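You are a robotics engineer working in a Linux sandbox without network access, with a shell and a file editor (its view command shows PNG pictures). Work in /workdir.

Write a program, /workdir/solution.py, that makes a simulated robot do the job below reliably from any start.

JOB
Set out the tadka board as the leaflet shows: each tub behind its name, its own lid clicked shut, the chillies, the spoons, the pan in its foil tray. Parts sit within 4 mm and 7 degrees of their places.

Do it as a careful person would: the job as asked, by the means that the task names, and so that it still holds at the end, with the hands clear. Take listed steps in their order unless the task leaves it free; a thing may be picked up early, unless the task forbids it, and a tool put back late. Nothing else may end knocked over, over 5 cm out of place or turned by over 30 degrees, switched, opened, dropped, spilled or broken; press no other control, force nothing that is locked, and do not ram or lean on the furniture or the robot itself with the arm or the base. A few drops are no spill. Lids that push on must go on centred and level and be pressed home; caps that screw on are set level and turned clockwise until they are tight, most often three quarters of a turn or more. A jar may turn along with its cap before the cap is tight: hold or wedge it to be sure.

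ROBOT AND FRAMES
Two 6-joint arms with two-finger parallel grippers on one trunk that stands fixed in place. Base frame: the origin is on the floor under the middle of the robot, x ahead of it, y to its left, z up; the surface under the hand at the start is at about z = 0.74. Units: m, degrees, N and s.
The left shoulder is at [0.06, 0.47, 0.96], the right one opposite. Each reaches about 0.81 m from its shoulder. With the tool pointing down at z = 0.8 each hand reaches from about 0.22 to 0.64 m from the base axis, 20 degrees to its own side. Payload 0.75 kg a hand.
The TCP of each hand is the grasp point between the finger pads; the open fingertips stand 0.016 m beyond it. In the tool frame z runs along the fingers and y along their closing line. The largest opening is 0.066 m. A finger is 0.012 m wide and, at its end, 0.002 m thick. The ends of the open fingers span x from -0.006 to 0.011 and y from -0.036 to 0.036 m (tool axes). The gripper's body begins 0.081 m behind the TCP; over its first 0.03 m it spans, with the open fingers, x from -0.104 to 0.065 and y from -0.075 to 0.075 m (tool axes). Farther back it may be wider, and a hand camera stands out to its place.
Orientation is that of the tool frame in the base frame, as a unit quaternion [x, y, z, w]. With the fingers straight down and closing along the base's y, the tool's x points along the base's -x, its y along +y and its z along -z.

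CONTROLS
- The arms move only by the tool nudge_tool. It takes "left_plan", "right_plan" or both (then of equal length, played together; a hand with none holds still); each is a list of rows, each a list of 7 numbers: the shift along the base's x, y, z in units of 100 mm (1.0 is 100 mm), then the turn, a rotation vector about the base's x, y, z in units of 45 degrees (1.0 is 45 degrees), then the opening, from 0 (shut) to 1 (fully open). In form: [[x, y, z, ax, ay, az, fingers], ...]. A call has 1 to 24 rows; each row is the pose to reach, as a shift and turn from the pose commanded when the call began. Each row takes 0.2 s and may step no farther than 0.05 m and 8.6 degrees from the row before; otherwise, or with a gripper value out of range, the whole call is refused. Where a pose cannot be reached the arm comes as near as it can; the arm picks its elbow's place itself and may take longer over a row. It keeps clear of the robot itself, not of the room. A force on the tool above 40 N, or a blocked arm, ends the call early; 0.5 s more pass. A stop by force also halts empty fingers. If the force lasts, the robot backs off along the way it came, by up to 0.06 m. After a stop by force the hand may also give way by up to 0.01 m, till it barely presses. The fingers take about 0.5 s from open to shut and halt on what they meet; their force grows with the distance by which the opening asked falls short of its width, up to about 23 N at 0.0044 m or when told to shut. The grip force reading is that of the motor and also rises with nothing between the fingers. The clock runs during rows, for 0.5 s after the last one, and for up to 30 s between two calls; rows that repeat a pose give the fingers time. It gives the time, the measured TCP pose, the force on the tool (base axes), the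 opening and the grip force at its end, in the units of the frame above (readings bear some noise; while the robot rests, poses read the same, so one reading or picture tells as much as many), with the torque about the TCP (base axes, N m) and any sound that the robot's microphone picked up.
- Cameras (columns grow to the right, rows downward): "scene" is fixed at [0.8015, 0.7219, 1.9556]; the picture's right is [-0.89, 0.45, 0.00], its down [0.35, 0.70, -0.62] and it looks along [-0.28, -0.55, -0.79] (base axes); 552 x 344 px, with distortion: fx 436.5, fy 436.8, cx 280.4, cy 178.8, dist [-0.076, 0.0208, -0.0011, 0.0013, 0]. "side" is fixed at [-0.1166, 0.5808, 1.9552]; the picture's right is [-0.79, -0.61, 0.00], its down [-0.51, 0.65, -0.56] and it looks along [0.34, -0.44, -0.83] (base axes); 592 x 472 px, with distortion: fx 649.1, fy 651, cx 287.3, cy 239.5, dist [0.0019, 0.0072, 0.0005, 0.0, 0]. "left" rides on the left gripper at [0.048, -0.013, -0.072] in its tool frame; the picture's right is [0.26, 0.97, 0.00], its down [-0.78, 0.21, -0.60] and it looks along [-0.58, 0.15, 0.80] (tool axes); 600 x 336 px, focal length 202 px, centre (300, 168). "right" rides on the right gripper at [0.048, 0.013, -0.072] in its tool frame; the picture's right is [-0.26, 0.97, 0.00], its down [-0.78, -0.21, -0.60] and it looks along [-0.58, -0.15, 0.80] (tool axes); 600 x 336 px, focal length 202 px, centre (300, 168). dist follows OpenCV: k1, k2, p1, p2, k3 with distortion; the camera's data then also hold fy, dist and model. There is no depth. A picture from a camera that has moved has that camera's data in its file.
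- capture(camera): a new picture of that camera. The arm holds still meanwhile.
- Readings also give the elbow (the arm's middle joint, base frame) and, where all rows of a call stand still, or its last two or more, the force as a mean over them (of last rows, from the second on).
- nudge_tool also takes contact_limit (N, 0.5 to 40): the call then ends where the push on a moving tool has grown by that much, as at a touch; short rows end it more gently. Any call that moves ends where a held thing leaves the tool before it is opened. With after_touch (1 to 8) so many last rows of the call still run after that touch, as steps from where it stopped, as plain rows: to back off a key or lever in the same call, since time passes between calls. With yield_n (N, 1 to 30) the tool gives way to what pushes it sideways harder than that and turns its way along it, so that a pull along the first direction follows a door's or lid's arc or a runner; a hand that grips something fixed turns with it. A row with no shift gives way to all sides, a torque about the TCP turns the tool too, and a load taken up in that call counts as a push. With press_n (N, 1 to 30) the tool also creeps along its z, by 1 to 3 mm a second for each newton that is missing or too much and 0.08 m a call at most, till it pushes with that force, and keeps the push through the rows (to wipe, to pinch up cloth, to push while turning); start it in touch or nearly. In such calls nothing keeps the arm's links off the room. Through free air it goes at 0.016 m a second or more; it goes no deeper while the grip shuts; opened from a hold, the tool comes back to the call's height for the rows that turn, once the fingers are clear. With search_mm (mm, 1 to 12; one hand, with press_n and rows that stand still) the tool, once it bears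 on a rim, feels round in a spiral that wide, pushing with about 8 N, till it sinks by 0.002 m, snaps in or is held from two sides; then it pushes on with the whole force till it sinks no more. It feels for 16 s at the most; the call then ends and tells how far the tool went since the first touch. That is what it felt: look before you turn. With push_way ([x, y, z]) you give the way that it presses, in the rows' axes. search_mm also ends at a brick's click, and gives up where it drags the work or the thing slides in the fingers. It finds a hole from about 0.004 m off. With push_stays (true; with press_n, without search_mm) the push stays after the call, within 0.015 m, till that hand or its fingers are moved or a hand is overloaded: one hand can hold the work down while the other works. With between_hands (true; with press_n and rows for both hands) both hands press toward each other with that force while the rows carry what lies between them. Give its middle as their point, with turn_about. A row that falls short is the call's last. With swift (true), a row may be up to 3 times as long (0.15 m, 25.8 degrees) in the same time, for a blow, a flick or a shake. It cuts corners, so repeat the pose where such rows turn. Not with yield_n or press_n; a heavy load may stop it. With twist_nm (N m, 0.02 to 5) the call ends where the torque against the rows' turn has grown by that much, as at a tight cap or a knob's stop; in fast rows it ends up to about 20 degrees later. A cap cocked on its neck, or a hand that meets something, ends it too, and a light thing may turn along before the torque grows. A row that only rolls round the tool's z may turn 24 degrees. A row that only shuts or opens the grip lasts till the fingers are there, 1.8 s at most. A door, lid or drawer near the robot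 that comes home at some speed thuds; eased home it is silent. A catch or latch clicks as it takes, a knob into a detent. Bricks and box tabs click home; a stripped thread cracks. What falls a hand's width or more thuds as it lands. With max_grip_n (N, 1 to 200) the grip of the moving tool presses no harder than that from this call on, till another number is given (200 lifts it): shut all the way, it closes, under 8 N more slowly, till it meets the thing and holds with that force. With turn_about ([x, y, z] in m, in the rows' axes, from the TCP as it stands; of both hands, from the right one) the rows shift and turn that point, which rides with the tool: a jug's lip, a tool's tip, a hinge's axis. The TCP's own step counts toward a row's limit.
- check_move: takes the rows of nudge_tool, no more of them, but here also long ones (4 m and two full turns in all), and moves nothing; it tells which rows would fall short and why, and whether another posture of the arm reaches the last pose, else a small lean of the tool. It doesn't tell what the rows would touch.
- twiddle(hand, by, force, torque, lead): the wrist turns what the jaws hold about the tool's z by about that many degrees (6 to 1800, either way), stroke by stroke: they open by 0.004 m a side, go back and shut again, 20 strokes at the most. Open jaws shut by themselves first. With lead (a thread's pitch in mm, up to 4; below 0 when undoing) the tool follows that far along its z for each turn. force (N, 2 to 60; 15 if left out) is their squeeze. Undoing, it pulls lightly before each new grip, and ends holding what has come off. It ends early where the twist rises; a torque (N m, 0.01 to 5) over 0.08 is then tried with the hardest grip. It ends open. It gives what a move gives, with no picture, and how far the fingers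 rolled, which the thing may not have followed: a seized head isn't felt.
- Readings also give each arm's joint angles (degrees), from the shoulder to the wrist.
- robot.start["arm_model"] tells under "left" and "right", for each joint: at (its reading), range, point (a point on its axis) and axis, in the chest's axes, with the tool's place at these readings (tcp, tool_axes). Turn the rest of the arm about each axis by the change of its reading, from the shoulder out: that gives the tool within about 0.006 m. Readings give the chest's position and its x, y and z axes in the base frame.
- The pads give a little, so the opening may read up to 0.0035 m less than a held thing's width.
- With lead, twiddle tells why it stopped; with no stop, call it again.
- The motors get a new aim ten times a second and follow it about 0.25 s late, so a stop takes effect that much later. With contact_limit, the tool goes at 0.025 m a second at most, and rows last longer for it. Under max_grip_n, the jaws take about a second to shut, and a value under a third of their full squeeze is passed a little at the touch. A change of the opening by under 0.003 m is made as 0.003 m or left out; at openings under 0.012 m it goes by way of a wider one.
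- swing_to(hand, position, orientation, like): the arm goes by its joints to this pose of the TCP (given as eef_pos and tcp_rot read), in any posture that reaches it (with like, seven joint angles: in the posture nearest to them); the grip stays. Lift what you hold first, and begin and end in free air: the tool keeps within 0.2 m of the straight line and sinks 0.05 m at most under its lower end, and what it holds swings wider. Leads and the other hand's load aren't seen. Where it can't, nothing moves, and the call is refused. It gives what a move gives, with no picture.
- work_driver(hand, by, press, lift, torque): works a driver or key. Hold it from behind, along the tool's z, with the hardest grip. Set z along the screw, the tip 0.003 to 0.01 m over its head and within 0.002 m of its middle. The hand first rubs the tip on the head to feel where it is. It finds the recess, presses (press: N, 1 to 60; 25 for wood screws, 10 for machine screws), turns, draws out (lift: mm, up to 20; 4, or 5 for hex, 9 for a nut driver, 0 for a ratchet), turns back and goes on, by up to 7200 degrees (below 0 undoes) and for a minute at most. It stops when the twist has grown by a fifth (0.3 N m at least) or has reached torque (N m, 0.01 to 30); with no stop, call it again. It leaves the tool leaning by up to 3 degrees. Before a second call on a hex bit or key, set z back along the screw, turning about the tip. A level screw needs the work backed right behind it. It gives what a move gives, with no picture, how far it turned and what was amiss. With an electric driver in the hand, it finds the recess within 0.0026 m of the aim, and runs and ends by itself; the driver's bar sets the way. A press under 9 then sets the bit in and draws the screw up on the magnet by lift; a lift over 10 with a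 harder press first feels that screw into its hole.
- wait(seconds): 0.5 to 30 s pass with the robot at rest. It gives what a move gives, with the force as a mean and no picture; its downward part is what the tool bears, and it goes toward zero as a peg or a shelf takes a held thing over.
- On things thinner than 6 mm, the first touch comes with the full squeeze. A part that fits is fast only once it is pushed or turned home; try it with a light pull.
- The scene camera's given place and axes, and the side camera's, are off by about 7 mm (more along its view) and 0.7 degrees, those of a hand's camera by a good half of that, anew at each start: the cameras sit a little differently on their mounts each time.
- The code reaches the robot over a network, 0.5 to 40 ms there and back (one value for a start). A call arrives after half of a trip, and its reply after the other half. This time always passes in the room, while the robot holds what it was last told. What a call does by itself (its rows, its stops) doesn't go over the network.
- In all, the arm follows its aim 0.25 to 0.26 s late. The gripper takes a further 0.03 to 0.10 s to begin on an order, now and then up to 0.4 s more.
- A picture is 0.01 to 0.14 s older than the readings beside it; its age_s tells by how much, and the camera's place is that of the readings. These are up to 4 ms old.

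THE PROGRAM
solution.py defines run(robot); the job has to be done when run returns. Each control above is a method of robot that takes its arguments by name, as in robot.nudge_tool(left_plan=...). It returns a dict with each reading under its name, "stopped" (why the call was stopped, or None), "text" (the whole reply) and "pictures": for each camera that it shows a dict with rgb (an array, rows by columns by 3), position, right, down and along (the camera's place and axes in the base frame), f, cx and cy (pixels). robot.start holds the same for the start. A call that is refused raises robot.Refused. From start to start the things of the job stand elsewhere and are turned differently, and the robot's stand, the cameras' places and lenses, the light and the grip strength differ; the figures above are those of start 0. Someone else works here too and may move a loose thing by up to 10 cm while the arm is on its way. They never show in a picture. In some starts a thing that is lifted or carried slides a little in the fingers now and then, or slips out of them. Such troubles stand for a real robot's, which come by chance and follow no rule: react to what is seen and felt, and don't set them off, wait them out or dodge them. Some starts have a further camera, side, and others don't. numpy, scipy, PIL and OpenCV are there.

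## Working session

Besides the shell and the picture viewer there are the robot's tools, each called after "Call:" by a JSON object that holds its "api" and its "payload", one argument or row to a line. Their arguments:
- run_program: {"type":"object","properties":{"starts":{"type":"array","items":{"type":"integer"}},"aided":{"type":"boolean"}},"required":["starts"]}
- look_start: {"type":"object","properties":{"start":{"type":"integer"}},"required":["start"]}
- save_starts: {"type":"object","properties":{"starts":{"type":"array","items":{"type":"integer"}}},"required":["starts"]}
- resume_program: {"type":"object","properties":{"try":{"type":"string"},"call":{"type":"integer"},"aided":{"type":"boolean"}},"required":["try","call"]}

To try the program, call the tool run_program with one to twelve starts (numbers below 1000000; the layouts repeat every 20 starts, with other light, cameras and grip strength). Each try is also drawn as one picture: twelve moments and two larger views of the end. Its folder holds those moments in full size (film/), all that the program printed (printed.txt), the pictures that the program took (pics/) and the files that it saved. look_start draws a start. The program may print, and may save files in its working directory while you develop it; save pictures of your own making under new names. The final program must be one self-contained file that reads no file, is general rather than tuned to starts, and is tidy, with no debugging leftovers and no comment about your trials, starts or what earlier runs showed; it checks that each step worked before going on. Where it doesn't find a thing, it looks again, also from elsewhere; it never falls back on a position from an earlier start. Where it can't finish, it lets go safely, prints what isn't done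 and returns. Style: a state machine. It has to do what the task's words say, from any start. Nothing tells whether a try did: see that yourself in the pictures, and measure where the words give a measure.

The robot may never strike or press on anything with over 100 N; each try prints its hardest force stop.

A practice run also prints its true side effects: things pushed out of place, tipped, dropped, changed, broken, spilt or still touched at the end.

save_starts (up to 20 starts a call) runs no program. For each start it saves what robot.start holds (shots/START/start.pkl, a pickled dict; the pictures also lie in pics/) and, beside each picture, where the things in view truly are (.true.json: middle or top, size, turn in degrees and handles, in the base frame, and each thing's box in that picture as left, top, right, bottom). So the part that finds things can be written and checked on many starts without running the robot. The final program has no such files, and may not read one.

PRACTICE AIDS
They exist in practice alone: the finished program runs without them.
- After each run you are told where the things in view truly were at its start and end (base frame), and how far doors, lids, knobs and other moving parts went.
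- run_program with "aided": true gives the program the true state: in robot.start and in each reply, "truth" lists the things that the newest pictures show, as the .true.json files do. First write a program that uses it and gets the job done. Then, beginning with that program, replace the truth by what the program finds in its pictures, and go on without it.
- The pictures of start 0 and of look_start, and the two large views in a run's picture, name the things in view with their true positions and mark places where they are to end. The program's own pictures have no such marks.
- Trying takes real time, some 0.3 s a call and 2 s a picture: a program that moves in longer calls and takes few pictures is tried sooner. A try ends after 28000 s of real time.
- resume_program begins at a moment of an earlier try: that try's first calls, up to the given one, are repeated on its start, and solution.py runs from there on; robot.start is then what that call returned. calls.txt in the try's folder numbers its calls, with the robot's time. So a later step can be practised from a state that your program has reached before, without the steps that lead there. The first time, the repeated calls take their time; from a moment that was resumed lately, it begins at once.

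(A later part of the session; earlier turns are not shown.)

```bash
cd /workdir/dev; cat > pk.py <<'E'
"""pk.py RUNGLOB: force of each poke from the wrist's torque"""
from util import *
import re
def wrist_force(h,r):
    q=readq(h,r); T,J=forward(h,q); tau=np.r_[r[h+'_ft_torque'],r[h+'_contact_force']]@J
    return tau,T,J
for run in sorted(sum((glob.glob(f'/workdir/runs/{g}*') for g in sys.argv[1:]),[])):
    L=pickle.load(open(run+'/log.pkl','rb')); txt=open(run+'/log.txt').read()
    for m in list(re.finditer(r'COAX foil tray #(\d+).*?CHECK foil tray #(\d+)',txt,re.S))[:2]:
        a,b=int(m[1]),int(m[2]); out=[]; prev=None
        idx=[i for i in range(a,b+1) if L[i][0]=='nudge_tool']; h='left' if L[idx[-1]][1].get('left_plan') else 'right'
        def st(i):
            for n,k,r in L[i::-1]:
                t=[t for t in r.get('truth') or [] if 'foil' in t['name']]
                if t: return t[0]
        for i in idx:
            r=L[i][2]; p=np.array(L[i][1].get(h+'_plan') or [[0]*7]); t=st(i)
            if L[i][1].get(h+'_plan') and r[h+'_gripper_width']<.004 and len(p) in(3,4,5) and abs(p[-1,2])<.12 and norm(p[-1,:2])>.04 and r[h+'_eef_pos'][2]<.79 and i+1<len(L) and np.array(L[i+1][1][h+'_plan'])[-1,2]>.1:
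                tau,T,J=wrist_force(h,r); tip=apply(T,FINGER_EDGES[1])-T[:3,3]; Jt=(lever(tip)@J)[3:]; d=unit((T[:3,3]-np.array(t['centre']))*(1,1,0))
                t2=st(i+1); out.append(f"{-tau[4]/(d@Jt[:,4]):.1f}{'*' if t2['tilt']<2 else ''}")
                if t2['tilt']<2: break
        print(run[-11:],h[0],' '.join(out),end=' || ')
        if out and out[-1][-1]=='*': break
    print()
E
python3 pk.py 073 074_start49 074_start6 074_start70 075
```

```text
073_start42 l 9.8 9.4 11.7* || 
073_start46 l 10.3 9.6* || 
073_start50 l 11.2 11.9 10.4 9.2 || 073_start50 l 9.0 10.2 || 

074_start49 l 7.3 10.8* || 
074_start61 l 7.9 8.4 9.3* || 
074_start66 l 6.7 3.4 3.7 3.8 2.6 || 074_start66 l 5.5 6.2 4.0 4.1 3.3 || 
074_start70 l 9.5 || 074_start70 l 10.4 8.5* || 
075_start80 l 9.8* || 
075_start82 l 7.6* || 
075_start83 l 9.5 5.1 9.4 8.4 7.8 || 075_start83 l 5.2 9.3 6.2 7.0 4.3 || 
075_start84 l 9.5 11.0* || 
075_start85 l 12.9* || 
075_start88 l 10.3 8.9 3.2 || 075_start88 l 7.0 8.8 4.8 4.2 || 

075_start93 l 5.2* || 
075_start94 l 20.5 9.5 19.9 9.3 17.9 || 075_start94 l 12.2 10.8 17.7 7.3 11.6 || 
075_start95 l 7.1 9.4 10.0 10.0 9.6 || 075_start95 l 9.1 7.4 5.0 4.0 3.7 || 
075_start96 l 5.8 8.2 6.9 7.0 5.6 || 075_start96 l 8.5 7.6 5.4 3.3 2.1 || 
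075_start97 l 8.9 13.6* || 
```

```bash
cd /workdir; ls runs | tail -20; wc -l src/*.py
```

```text
074_start47
074_start49
074_start52
074_start55
074_start61
074_start66
074_start70
074_start74
075_start80
075_start82
075_start83
075_start84
075_start85
075_start88
075_start91
075_start93
075_start94
075_start95
075_start96
075_start97
   186 src/10_geometry.py
   364 src/20_vision.py
    72 src/24_gripper.py
    43 src/25_board.py
   416 src/26_things.py
   371 src/30_arm.py
    98 src/40_find.py
   149 src/45_scene.py
   140 src/50_plan.py
    83 src/55_drag.py
   561 src/60_job.py
  2483 total
```

```bash
cd /workdir; cat src/60_job.py
```

```text
# ----------------------------------------------------------------------------------------------
# The job, as a state machine.
# ----------------------------------------------------------------------------------------------
class State(enum.Enum):
    SURVEY = "look over the table, calibrate the arms and find the things"
    BRING_BOARD = "slide the board to where both hands reach it well"
    CHOOSE = "take up the next part of the leaflet"
    FIND = "look for a part that is not where it was thought to be"
    PLAN = "choose the hand, the grasp and the way"
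    APPROACH = "go over the part and look at it from close by"
    GRASP = "take the part"
    CARRY = "bring it over its place"
    SET_DOWN = "lower it into its place and let go"
    PRESS = "press a lid till it clicks"
    ALIGN = "turn a shut tub till its label faces the front"
    COAX = "work the foil tray down into its recess"
    CHECK = "see that the part sits where it should"
    INSPECT = "look the whole board over"
    RECOVER = "come to a safe stand after a setback"
    UNTANGLE = "swing the arms out of a posture that they can't leave otherwise"
    FINISH = "take the hands away and report"
    END = "nothing more"


# Places of the right tool (x, y, z, heading, lean) that between them show its half of the table.
LOOKOUTS = ((0.37, -0.11, 1.00, 20, 10), (0.43, -0.09, 0.94, 80, 15), (0.41, -0.15, 0.93, -20, 30),
            (0.47, -0.11, 0.93, 45, 25), (0.31, -0.33, 0.97, 0, 5), (0.42, -0.33, 0.96, 0, 15),
            (0.54, -0.33, 0.96, 0, 20), (0.51, -0.43, 0.96, 80, 15), (0.51, -0.27, 0.96, -70, 15),
            (0.55, -0.31, 0.96, 140, 5))
PARKED = (0.30, -0.40, 1.05, -20, 0)
PRESS_FORCES, PRESS_GAPE = (10, 16, 22, 28, 34), 20 * MM
POKE_FORCE = 1.0
NUDGES = np.array([(0, 0), (0, 1.2), (0, -1.2), (0, 2.4), (0, -2.4), (1.6, 0), (-1.6, 0), (0, 3.6), (0, -3.6)]) * MM
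MOST_TRIES = 9


def mirrored(hand, x, y, z, heading, lean):
    side = -SIDES[hand]
    return pose((x, side * y, z), tool_rotation(side * heading * DEG, lean * DEG))


class Job:
    def __init__(self, robot):
        self.robot = robot
        self.calibration = Calibration(robot.start)
        self.arms = [Arm(robot, hand, self.calibration) for hand in SIDES]
        self.scene = Scene(self.calibration)
        self.part = self.transfer = self.held = self.taken = None
        self.tries = collections.Counter()

    def run(self):
        state = State.SURVEY
        while state is not State.END:
            try:
                state = getattr(self, state.name.lower())()
            except (Setback, self.robot.Refused) as setback:
                print(f"Setback on trying to {state.value} ({self.part.name if self.part else 'board'}): {setback}")
                self.tries[State.RECOVER] += 1
                state = self.after_setback(state, setback)

    def after_setback(self, state, setback):
        if state is State.FINISH:
            return State.END
        if self.tries[State.RECOVER] > 60:
            return State.FINISH
        if state is State.RECOVER:
            return State.UNTANGLE
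        only_shifted = isinstance(setback, Slip) and self.held is not None and self.holds()
        return State.CARRY if only_shifted else State.RECOVER

    # Moving and looking -----------------------------------------------------------------------
    def way(self, arm, target):
        carried = [] if self.held is None else [self.part]
        load = apply(self.held, self.part.load) if carried else ()
        solids = self.scene.supports() + self.scene.obstacles(*carried)
        return route(arm, arm.tool, target, solids, max(arm.width, arm.opening), load)

    def travel(self, arm, target):
        arm.limber_up()
        way = self.way(arm, target)
        if way is None:
            raise Setback("there is no clear way")
        arm.move(*way, stride=0.035 if self.held is None else 0.025)

    def park(self, *arms):
        for arm in arms:
            target = mirrored(arm.hand, *PARKED)
            if norm(arm.tool[:3, 3] - target[:3, 3]) > 0.03:
                self.travel(arm, target)

    def take_turn(self, arm):
        """Gives the table to this arm, with its fingers open."""
        self.park(*(other for other in self.arms if other is not arm))
        arm.opening = FULL_OPENING

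    def look(self, arm):
        view = arm.view(arm.picture(), arm.q)
        self.scene.watch_board(view)
        return view

    def viewer(self, point):
        """The arm that is at work, or else the nearer one."""
        return self.transfer.arm if self.transfer else min(self.arms, key=lambda arm: norm(point - shoulder(arm.hand)))

    def look_at(self, point, heading, distance=0.2, leans=(20, 35, 5)):
        """A view of the point from as near this heading as it can be had: a list of one or none."""
        arm = self.viewer(point)
        self.take_turn(arm)
        for turn, lean in itertools.product((0, 20, -20, 40, -40, 60, -60), leans):
            tool = viewpoint(point, heading + turn * DEG, lean * DEG, distance)
            if slack(arm.joints(tool)) > 12 * DEG and self.way(arm, tool):
                self.travel(arm, tool)
                return [self.look(arm)]
        return []

    def side_views(self, part):
        """Views of the whole part from two sides."""
        point, distance = (apply(part.place, 0.02 * UP), 0.19) if part.large else (part.centre, 0.17)
        outward = math.atan2(*(point - shoulder(self.viewer(point).hand))[1::-1])
        return [view for side in (-1, 1) for view in self.look_at(point, outward + side * 45 * DEG, distance, (20, 30, 5))]

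    def tour(self):
        """Views of the whole table, each time from somewhat other places."""
        self.tries[State.SURVEY] += 1
        offset = 0.03 * min(1, self.tries[State.SURVEY] - 1) * bearings(2.4 * self.tries[State.SURVEY])
        views = []
        for arm in sorted(self.arms, key=lambda arm: -norm(arm.tool[:3, 3] - mirrored(arm.hand, *PARKED)[:3, 3])):
            self.take_turn(arm)
            shots = []
            for lookout in LOOKOUTS:
                tool = shifted(mirrored(arm.hand, *lookout), offset)
                while slack(arm.joints(tool)) < 10 * DEG and tool[0, 3] > 0.3:
                    tool = shifted(tool, 0.01 * unit((shoulder(arm.hand) - tool[:3, 3]) * (1, 1, 0)))
                if self.way(arm, tool):
                    self.travel(arm, tool)
                    shots.append((arm.picture(), arm.q))
            if self.tries[State.SURVEY] == 1:
                arm.calibrate_mount([picture for picture, _ in shots])
            for shot in shots:
                views.append(arm.view(*shot))
                self.scene.watch_board(views[-1])
        for view in views:
            view.camera = self.calibration.camera(view.hand, view.q)
        return views

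    # Holding a part ---------------------------------------------------------------------------
    def holds(self):
        arm, part = self.transfer.arm, self.part
        least, most = max(0.4 * part.girth, part.girth - 6 * MM), min(part.gape - 4 * MM, part.girth + 9 * MM)
        return arm.grip > 0.6 and least < arm.width < most

    def way_in(self, nudge=(0.0, 0.0)):
        """The tool's poses on the held part's way into its target."""
        if not self.holds():
            raise Setback("it has slipped out")
        target = self.scene.board.place @ shifted(self.transfer.target, (*nudge, 0))
        return target @ np.array(self.part.way_in(self.transfer.target)) @ inverse(self.held)

    def see_held(self, lifted=True):
        """Looks how the part lies in the fingers now."""
        arm, part = self.transfer.arm, self.part
        part.place = arm.tool @ self.held
        view = self.look(arm)
        tool, tip = arm.tool, apply(arm.tool, FINGERTIP)
        guesses, leeway = part.in_grip(tool, tool @ self.taken, lifted)
        fit = max((fit_outline([view], part.shape, guess, leeway, tip, 20, tries=3) for guess in guesses),
                  key=lambda fit: fit.merit)
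        if fit.share > 0.6 and fit.seen > 12:
            self.held = inverse(tool) @ fit.place
            if isinstance(part, Tub):
                turn = part.label_turn(fit.place, [view], [])
                if part.legible and abs(turn) < 25 * DEG:
                    self.held = self.held @ pose(rotation=rot_z(turn))

    def lower(self, nudge):
        """Lowers the part till it is in or stands on something; gives its height over its target."""
        arm = self.transfer.arm
        tools = self.way_in(nudge)
        sunk = 0.0
        for tool in tools[1:]:
            for _ in range(4):
                with contextlib.suppress(Slip):
                    arm.move(raised(tool, sunk), stride=0.007, free=False)
                    break
                sunk = 0.0
            if not self.holds():
                return 0.0
            over = arm.tool[2, 3] - tool[2, 3]
            if over > 8 * MM:
                break
            sunk = max(0.0, sunk - 0.7 * over)
        return arm.tool[2, 3] - tools[-1][2, 3] + self.part.drop

    def let_go(self, arm, gape):
        """Opens the fingers, but not so far that they wedge between other things, and draws them back."""
        arm.set_opening(gape, rows=2)
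        self.held = None
        if arm.width < gape - 4 * MM:
            arm.set_opening(max(0.0, arm.width - 3 * MM))
        self.calibration.loosen_board(0.5 * MM)
        arm.move(*(arm.within_reach(backed(arm.tool, length)) for length in (0.015, STANDOFF)), stride=0.02)

    def in_place(self, part):
        """Tells whether the part sits well; after several tries, whether it sits well enough."""
        return part.sits(self.scene.board.place, strict=self.tries[part] < 3 and self.tries[part, State.COAX] < 6)

    def examine(self, part, views, second_look=True):
        """Fits a part where it was left, with more views if it seems gone or amiss; tells whether it is there."""
        scene, left_at, was_in_place = self.scene, part.place, self.in_place(part)
        found = scene.refit(part, views)
        if second_look and (not found or was_in_place and not self.in_place(part)):
            part.place = left_at
            views = self.side_views(part)[::-1] + views
            found = scene.refit(part, views)
        if not found:
            part.lose()
            return False
        tub = part.base if isinstance(part, Lid) and part.shut else part
        if isinstance(tub, Tub) and not tub.legible and scene.on_board(tub.place):
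            scene.refit(part, self.look_at(tub.centre, yaw_of(tub.place) + math.pi / 2, 0.15, (30, 40, 20)) + views)
        return True

    def label_askew(self, part):
        """By how much the tub under a shut lid has to be turned back; 0 if it stands well enough."""
        if not (isinstance(part, Lid) and part.shut and self.tries[part, State.ALIGN] < 4):
            return 0.0
        turn = wrap(yaw_of(self.scene.board.place) - yaw_of(part.base.place))
        return turn * (abs(turn) > 4.5 * DEG)

    def reach_round(self, arm, tool, gape):
        arm.set_opening(gape)
        arm.move(backed(tool, 0.022), tool, stride=0.015, free=False)
        blocked = (inverse(tool) @ arm.tool)[2, 3] < -5 * MM
        if blocked or not (arm.settle(tool, 1.6 * MM, 2 * MM, 2) or arm.settle(tool, 3 * MM, 3.5 * MM, 1)):
            raise Setback("the fingers did not get round it")

    def lift(self, tool):
        """Lifts the held part a little; a spoon that sticks in its slot is put back."""
        arm, before = self.transfer.arm, self.transfer.arm.tool
        with contextlib.suppress(Slip):
            arm.move(raised(tool, 0.02), stride=0.012, free=False)
        rise, pull = arm.tool[2, 3] - before[2, 3], -arm.reply[arm.hand + "_contact_force"][2]
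        if isinstance(self.part, Spoon) and rise < 13 * MM and pull > 5.5:
            with contextlib.suppress(Slip):
                arm.move(before, stride=0.008, free=False)
            self.held = None
            raise Setback("it sticks in its slot")

    # The states -------------------------------------------------------------------------------
    def survey(self):
        views = self.tour()
        if self.scene.board.place is None:
            return State.SURVEY if self.tries[State.SURVEY] < 3 else State.FINISH
        self.scene.search_all(views)
        self.scene.fence_off()
        return State.CHOOSE

    def bring_board(self):
        self.tries[State.BRING_BOARD] += 1
        board, planner = self.scene.board, BoardPlanner(self.scene, self.arms)
        way = planner.way()
        grips = way and planner.grips(way)
        if not grips:
            self.tries[State.BRING_BOARD] = MOST_TRIES
            return State.CHOOSE
        grasps, way = grips
        self.take_turn(self.arms[0])
        for arm, grasp in zip(self.arms, grasps):
            arm.opening = FULL_OPENING
            self.travel(arm, backed(board.place @ grasp, STANDOFF))
            self.look(arm)
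        if norm(twist_between(way[0], board.place)[3:]) > 8 * MM:
            return State.CHOOSE
        for arm, grasp in zip(self.arms, grasps):
            arm.set_opening(board.gape)
            arm.move(board.place @ grasp, stride=0.015, free=False)
            if not arm.settle(board.place @ grasp, 3.5 * MM, 3.5 * MM, tries=3):
                raise Setback("the fingers did not get round its wall")
        for arm in self.arms:
            arm.set_opening(0.0, rows=2, max_grip_n=30)
            if arm.width < 3 * MM:
                raise Setback("the fingers missed its wall")
        grasps = [inverse(way[0]) @ arm.tool for arm in self.arms]
        move_together(self.arms, [np.array(way[1:]) @ grasp for grasp in grasps])
        for arm in self.arms:
            arm.relax()
        felt = blend(*(arm.tool @ inverse(grasp) for arm, grasp in zip(self.arms, grasps)), 0.5)
        self.calibration.loosen_board(8 * MM, felt)
        self.scene.board_moved(self.calibration.board)
        for arm in self.arms:
            arm.set_opening(board.gape, rows=2)
        for arm in self.arms:
            self.let_go(arm, board.gape)
            arm.set_opening(FULL_OPENING)
            self.look(arm)
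        self.park(*self.arms[1:])
        self.look_at(board.place[:3, 3] + (0, 0.02, 0), -50 * DEG, 0.26)
        return State.CHOOSE

    def open_parts(self):
        """The parts of the leaflet's first unfinished step that can still be done."""
        for step in self.scene.steps:
            parts = [part for part in step if not part.done and self.tries[part] < MOST_TRIES
                     and (part.base is None or part.base.done)]
            if parts:
                return parts
        return []

    def choose(self):
        self.transfer = self.part = None
        for thing in (*self.scene.parts, self.scene.holder):
            if thing.place is None and self.tries[thing, State.FIND] < 3:
                self.part = thing
                return State.FIND
        if self.tries[State.BRING_BOARD] < 5 and not any(part.done for part in self.scene.parts):
            return State.BRING_BOARD
        parts = self.open_parts()
        if not parts:
            return State.INSPECT
        self.part = min(parts, key=lambda part: self.tries[part, State.PLAN])
        if self.part.place is None:
            self.tries[self.part] = MOST_TRIES
            return State.CHOOSE
        return State.PLAN

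    def find(self):
        thing = self.part
        self.tries[thing, State.FIND] += 1
        if thing.last_seen is not None:
            views, area = [], area_round(thing.last_seen, 0.15)
            for heading in (0, 70, -70):
                views += self.look_at(thing.last_seen, heading * DEG, 0.27)
            self.scene.search(thing, views, area)
            thing.last_seen = None
        else:
            self.scene.search_all(self.tour())
        if thing.place is not None:
            self.tries[thing, State.FIND] = 0
        return State.CHOOSE

    def plan(self):
        self.tries[self.part, State.PLAN] += 1
        if self.tries[self.part] >= MOST_TRIES or self.tries[self.part, State.PLAN] > 3 * MOST_TRIES:
            self.tries[self.part] = MOST_TRIES
            return State.CHOOSE
        self.transfer = Planner(self.scene, self.arms, self.part).plan()
        if self.transfer is None:
            if self.tries[self.part] % 3 == 1:
                self.part.lose()
            raise Setback("no grasp will do")
        return State.APPROACH

    def approach(self):
        arm, part, scene = self.transfer.arm, self.part, self.scene
        planned = part.place
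        views = self.side_views(part) if part.large else []
        self.take_turn(arm)
        self.travel(arm, backed(part.place @ self.transfer.grasp, STANDOFF))
        views.insert(0, self.look(arm))
        if not scene.refit(part, views):
            part.lose()
            return State.CHOOSE
        if self.in_place(part) or part.jammed(scene.board.place) and not self.tries[part, State.COAX]:
            return State.CHECK
        if not scene.check_neighbours(part, views[0]):
            return State.CHOOSE
        change = twist_between(planned, part.place)
        as_planned = norm(change[3:]) < 8 * MM and norm(change[:3]) < 10 * DEG
        tool = part.place @ self.transfer.grasp
        clear = ease(arm, tool[None], part.gape, [], scene.obstacles(part, part.base)).any()
        return State.GRASP if as_planned and clear else State.PLAN

    def grasp(self):
        arm, part, grasp = self.transfer.arm, self.part, self.transfer.grasp
        self.tries[part] += 1
        self.tries[part, State.COAX] = 0
        tool = part.place @ grasp
        self.reach_round(arm, tool, part.gape)
        part.take(arm)
        if isinstance(part, Foil) and arm.width > part.FACET_WIDTH and self.tries[part, State.GRASP] % 4 < 3:
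            self.tries[part, State.GRASP] += 1
            self.tries[part] -= 1
            self.let_go(arm, part.gape)
            part.place = part.place @ pose(rotation=rot_z(part.FACET_STEP))
            return State.PLAN
        self.tries[part, State.GRASP] = 0
        if not self.holds() or abs(arm.width - part.girth) > part.girth_range:
            raise Setback("the fingers missed it")
        off = twist_between(np.eye(4), inverse(arm.tool) @ tool) * (0, 1, 0, 1, 0, 1)
        self.held = self.taken = twisted(inverse(grasp), off, np.zeros(3))
        if len(part.swivels) > 1:
            self.see_held(lifted=False)
            self.taken, part.place = self.held, arm.tool @ self.held
        self.transfer.origin = inverse(self.scene.board.place) @ part.place
        self.lift(tool)
        return State.CARRY

    def carry(self):
        self.travel(self.transfer.arm, raised(self.way_in()[0], 12 * MM))
        return State.SET_DOWN

    def set_down(self):
        arm, part = self.transfer.arm, self.part
        for nudge in NUDGES:
            for _ in range(3):
                self.see_held()
                above = self.way_in(nudge)[0]
                near = norm(twist_between(arm.tool, above)[3:]) < 3 * MM
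                arm.settle(above)
                if near:
                    break
            if self.lower(nudge) < part.stuck_above:
                if isinstance(part, Chilli):
                    arm.settle(self.way_in(nudge)[-1], 1.2 * MM, 1.2 * MM, 2)
                part.place = self.scene.board.place @ self.transfer.target
                self.let_go(arm, part.gape)
                return State.CHECK
            arm.move(above, stride=0.008, free=False)
        raise Setback("it does not go in")

    def press(self):
        arm, lid = self.transfer.arm, self.part
        self.tries[lid] += 1
        top = apply(lid.place, lid.HEIGHT * UP)
        outward = math.atan2(*(top - shoulder(arm.hand))[1::-1])
        turns, leans = np.radians(list(itertools.product((0, 20, -20), (0, 10, 20, 30, 40, 50)))).T
        tools = np.array([pose(top, tool_rotation(outward + turn, lean)) @ pose(-FINGER_EDGES[1])
                          for turn, lean in zip(turns, leans)])
        scores = ease(arm, tools, PRESS_GAPE, [], self.scene.obstacles(lid, lid.base)) * np.exp(-turns ** 2 - leans)
        if not scores.any():
            raise Setback("the fingers can't get at it")
        tool = tools[scores.argmax()]
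        arm.opening, arm.clicked = PRESS_GAPE, False
        self.travel(arm, raised(tool, 0.02))
        arm.settle(raised(tool, 6 * MM), 1 * MM, 2 * MM)
        arm.move(raised(tool, -3 * MM), stride=0.006, free=False)
        for force in PRESS_FORCES:
            arm.push_down(tool, force)
            lid.shut = arm.clicked
            if lid.shut:
                break
        arm.move(tool, raised(tool, 0.02), backed(tool, STANDOFF), stride=0.02, free=False)
        self.calibration.loosen_board(1 * MM)
        lid.place = raised(lid.place, -2 * MM * lid.shut)
        return State.CHECK

    def align(self):
        lid, turn = self.part, self.label_askew(self.part)
        self.tries[lid, State.ALIGN] += 1
        scores = Planner(self.scene, self.arms, lid).eases(lid.place) * lid.liking
        if not scores.any():
            raise Setback("the fingers can't get at it")
        hand, grasp = np.unravel_index(scores.argmax(), scores.shape)
        arm = self.transfer.arm = self.arms[hand]
        self.take_turn(arm)
        self.travel(arm, backed(lid.place @ lid.tools[grasp], STANDOFF))
        self.look(arm)
        self.reach_round(arm, lid.place @ lid.tools[grasp], lid.gape)
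        lid.take(arm)
        arm.move(spun(arm.tool, turn, lid.centre), stride=0.005, free=False)
        self.let_go(arm, lid.gape)
        lid.base.place = lid.base.place @ pose(rotation=rot_z(turn))
        return State.CHECK

    def coax(self):
        foil, scene = self.part, self.scene
        self.tries[foil, State.COAX] += 1
        options = [(arm, skew, np.array([foil.poke(side, skew * DEG, self.tries[foil, State.COAX]) for side in foil.POKES]))
                   for arm in self.arms for skew in (0, -15, 15, -30, 30)]
        scores = [ease(arm, scene.board.place @ pokes[:, -1], 0.0, [], scene.obstacles(foil)).min() / (15 + abs(skew))
                  for arm, skew, pokes in options]
        if not any(scores):
            raise Setback("the fingers can't get at it")
        arm, _, pokes = options[np.argmax(scores)]
        self.transfer.arm = arm
        self.take_turn(arm)
        self.travel(arm, raised(scene.board.place @ pokes[0, 0], 0.04))
        self.look(arm)
        arm.set_opening(0.0, rows=2, max_grip_n=10)
        for above, before, against in scene.board.place @ pokes:
            with contextlib.suppress(Slip):
                arm.move(above, blend(before, above, 0.15), stride=0.012, free=False)
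                arm.settle(before, 1.5 * MM, 0.7 * MM, 3)
                arm.move(against, stride=0.003, free=False, push=POKE_FORCE * unit(against[:3, 3] - before[:3, 3]))
            with contextlib.suppress(Slip):
                arm.move(blend(before, above, 0.1), above, stride=0.008, free=False)
        self.calibration.loosen_board(1 * MM)
        arm.move(raised(above, 0.04), stride=0.02)
        return State.CHECK

    def check(self):
        arm, part, scene = self.transfer.arm, self.part, self.scene
        arm.set_opening(FULL_OPENING)
        views = [self.look(arm)]
        views = (self.side_views(part) if part.large else []) + views
        if not self.examine(part, views, second_look=not part.large):
            return State.CHOOSE
        if not self.in_place(part):
            hopeful = part.jammed(scene.board.place) and self.tries[part, State.COAX] < MOST_TRIES
            return State.COAX if hopeful else State.PLAN
        if isinstance(part, Lid) and not part.shut:
            return State.PRESS if self.tries[part] < MOST_TRIES else State.CHOOSE
        if self.label_askew(part):
            return State.ALIGN
        part.done = True
        return State.CHOOSE

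    def inspect(self):
        scene, board = self.scene, self.scene.board.place
        views = []
        for x, y in ((0.074, -0.03), (0.074, 0.06), (-0.073, -0.07), (-0.073, 0.07)):
            views += self.look_at(apply(board, (x, y, 0.02)), yaw_of(board) + math.pi / 2, 0.2, (30, 45, 15))
        self.tries[State.INSPECT] += 1
        covered = [part.base for part in scene.parts if part.done]
        for part in scene.parts:
            if part.done and part not in covered:
                self.tries[part] = 3
                part.done = self.examine(part, views) and self.in_place(part) and not self.label_askew(part)
        return State.CHOOSE if self.open_parts() and self.tries[State.INSPECT] < 3 else State.FINISH

    def recover(self):
        part, transfer = self.part, self.transfer
        self.tries[part] += 1
        for arm in self.arms:
            arm.limber_up()
        if self.held is not None:
            if self.holds() and transfer.target is not transfer.origin:
                transfer.target = transfer.origin
                return State.CARRY
            if self.holds():
                self.lower(NUDGES[0])
            part.place, self.held = transfer.arm.tool @ self.held, None
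            part.lose()
        for arm in self.arms:
            if arm.tool[2, 3] < 0.9:
                arm.relax()
                self.let_go(arm, min(FULL_OPENING, max(arm.opening, arm.width + 10 * MM)))
        return State.CHOOSE

    def untangle(self):
        for arm in self.arms:
            if arm.tool[2, 3] < 0.95:
                with contextlib.suppress(Setback):
                    arm.send([raised(arm.servo.aim, 0.1)])
                arm.swing_home()
        return State.RECOVER

    def finish(self):
        for arm in self.arms:
            arm.opening = FULL_OPENING
            self.park(arm)
        return State.END


def run(robot):
    job = Job(robot)
    job.run()
    missing = [part.name for step in job.scene.steps for part in step if not part.done]
    print("Not done: " + ", ".join(missing) if missing else "The tadka board is set out.")
```

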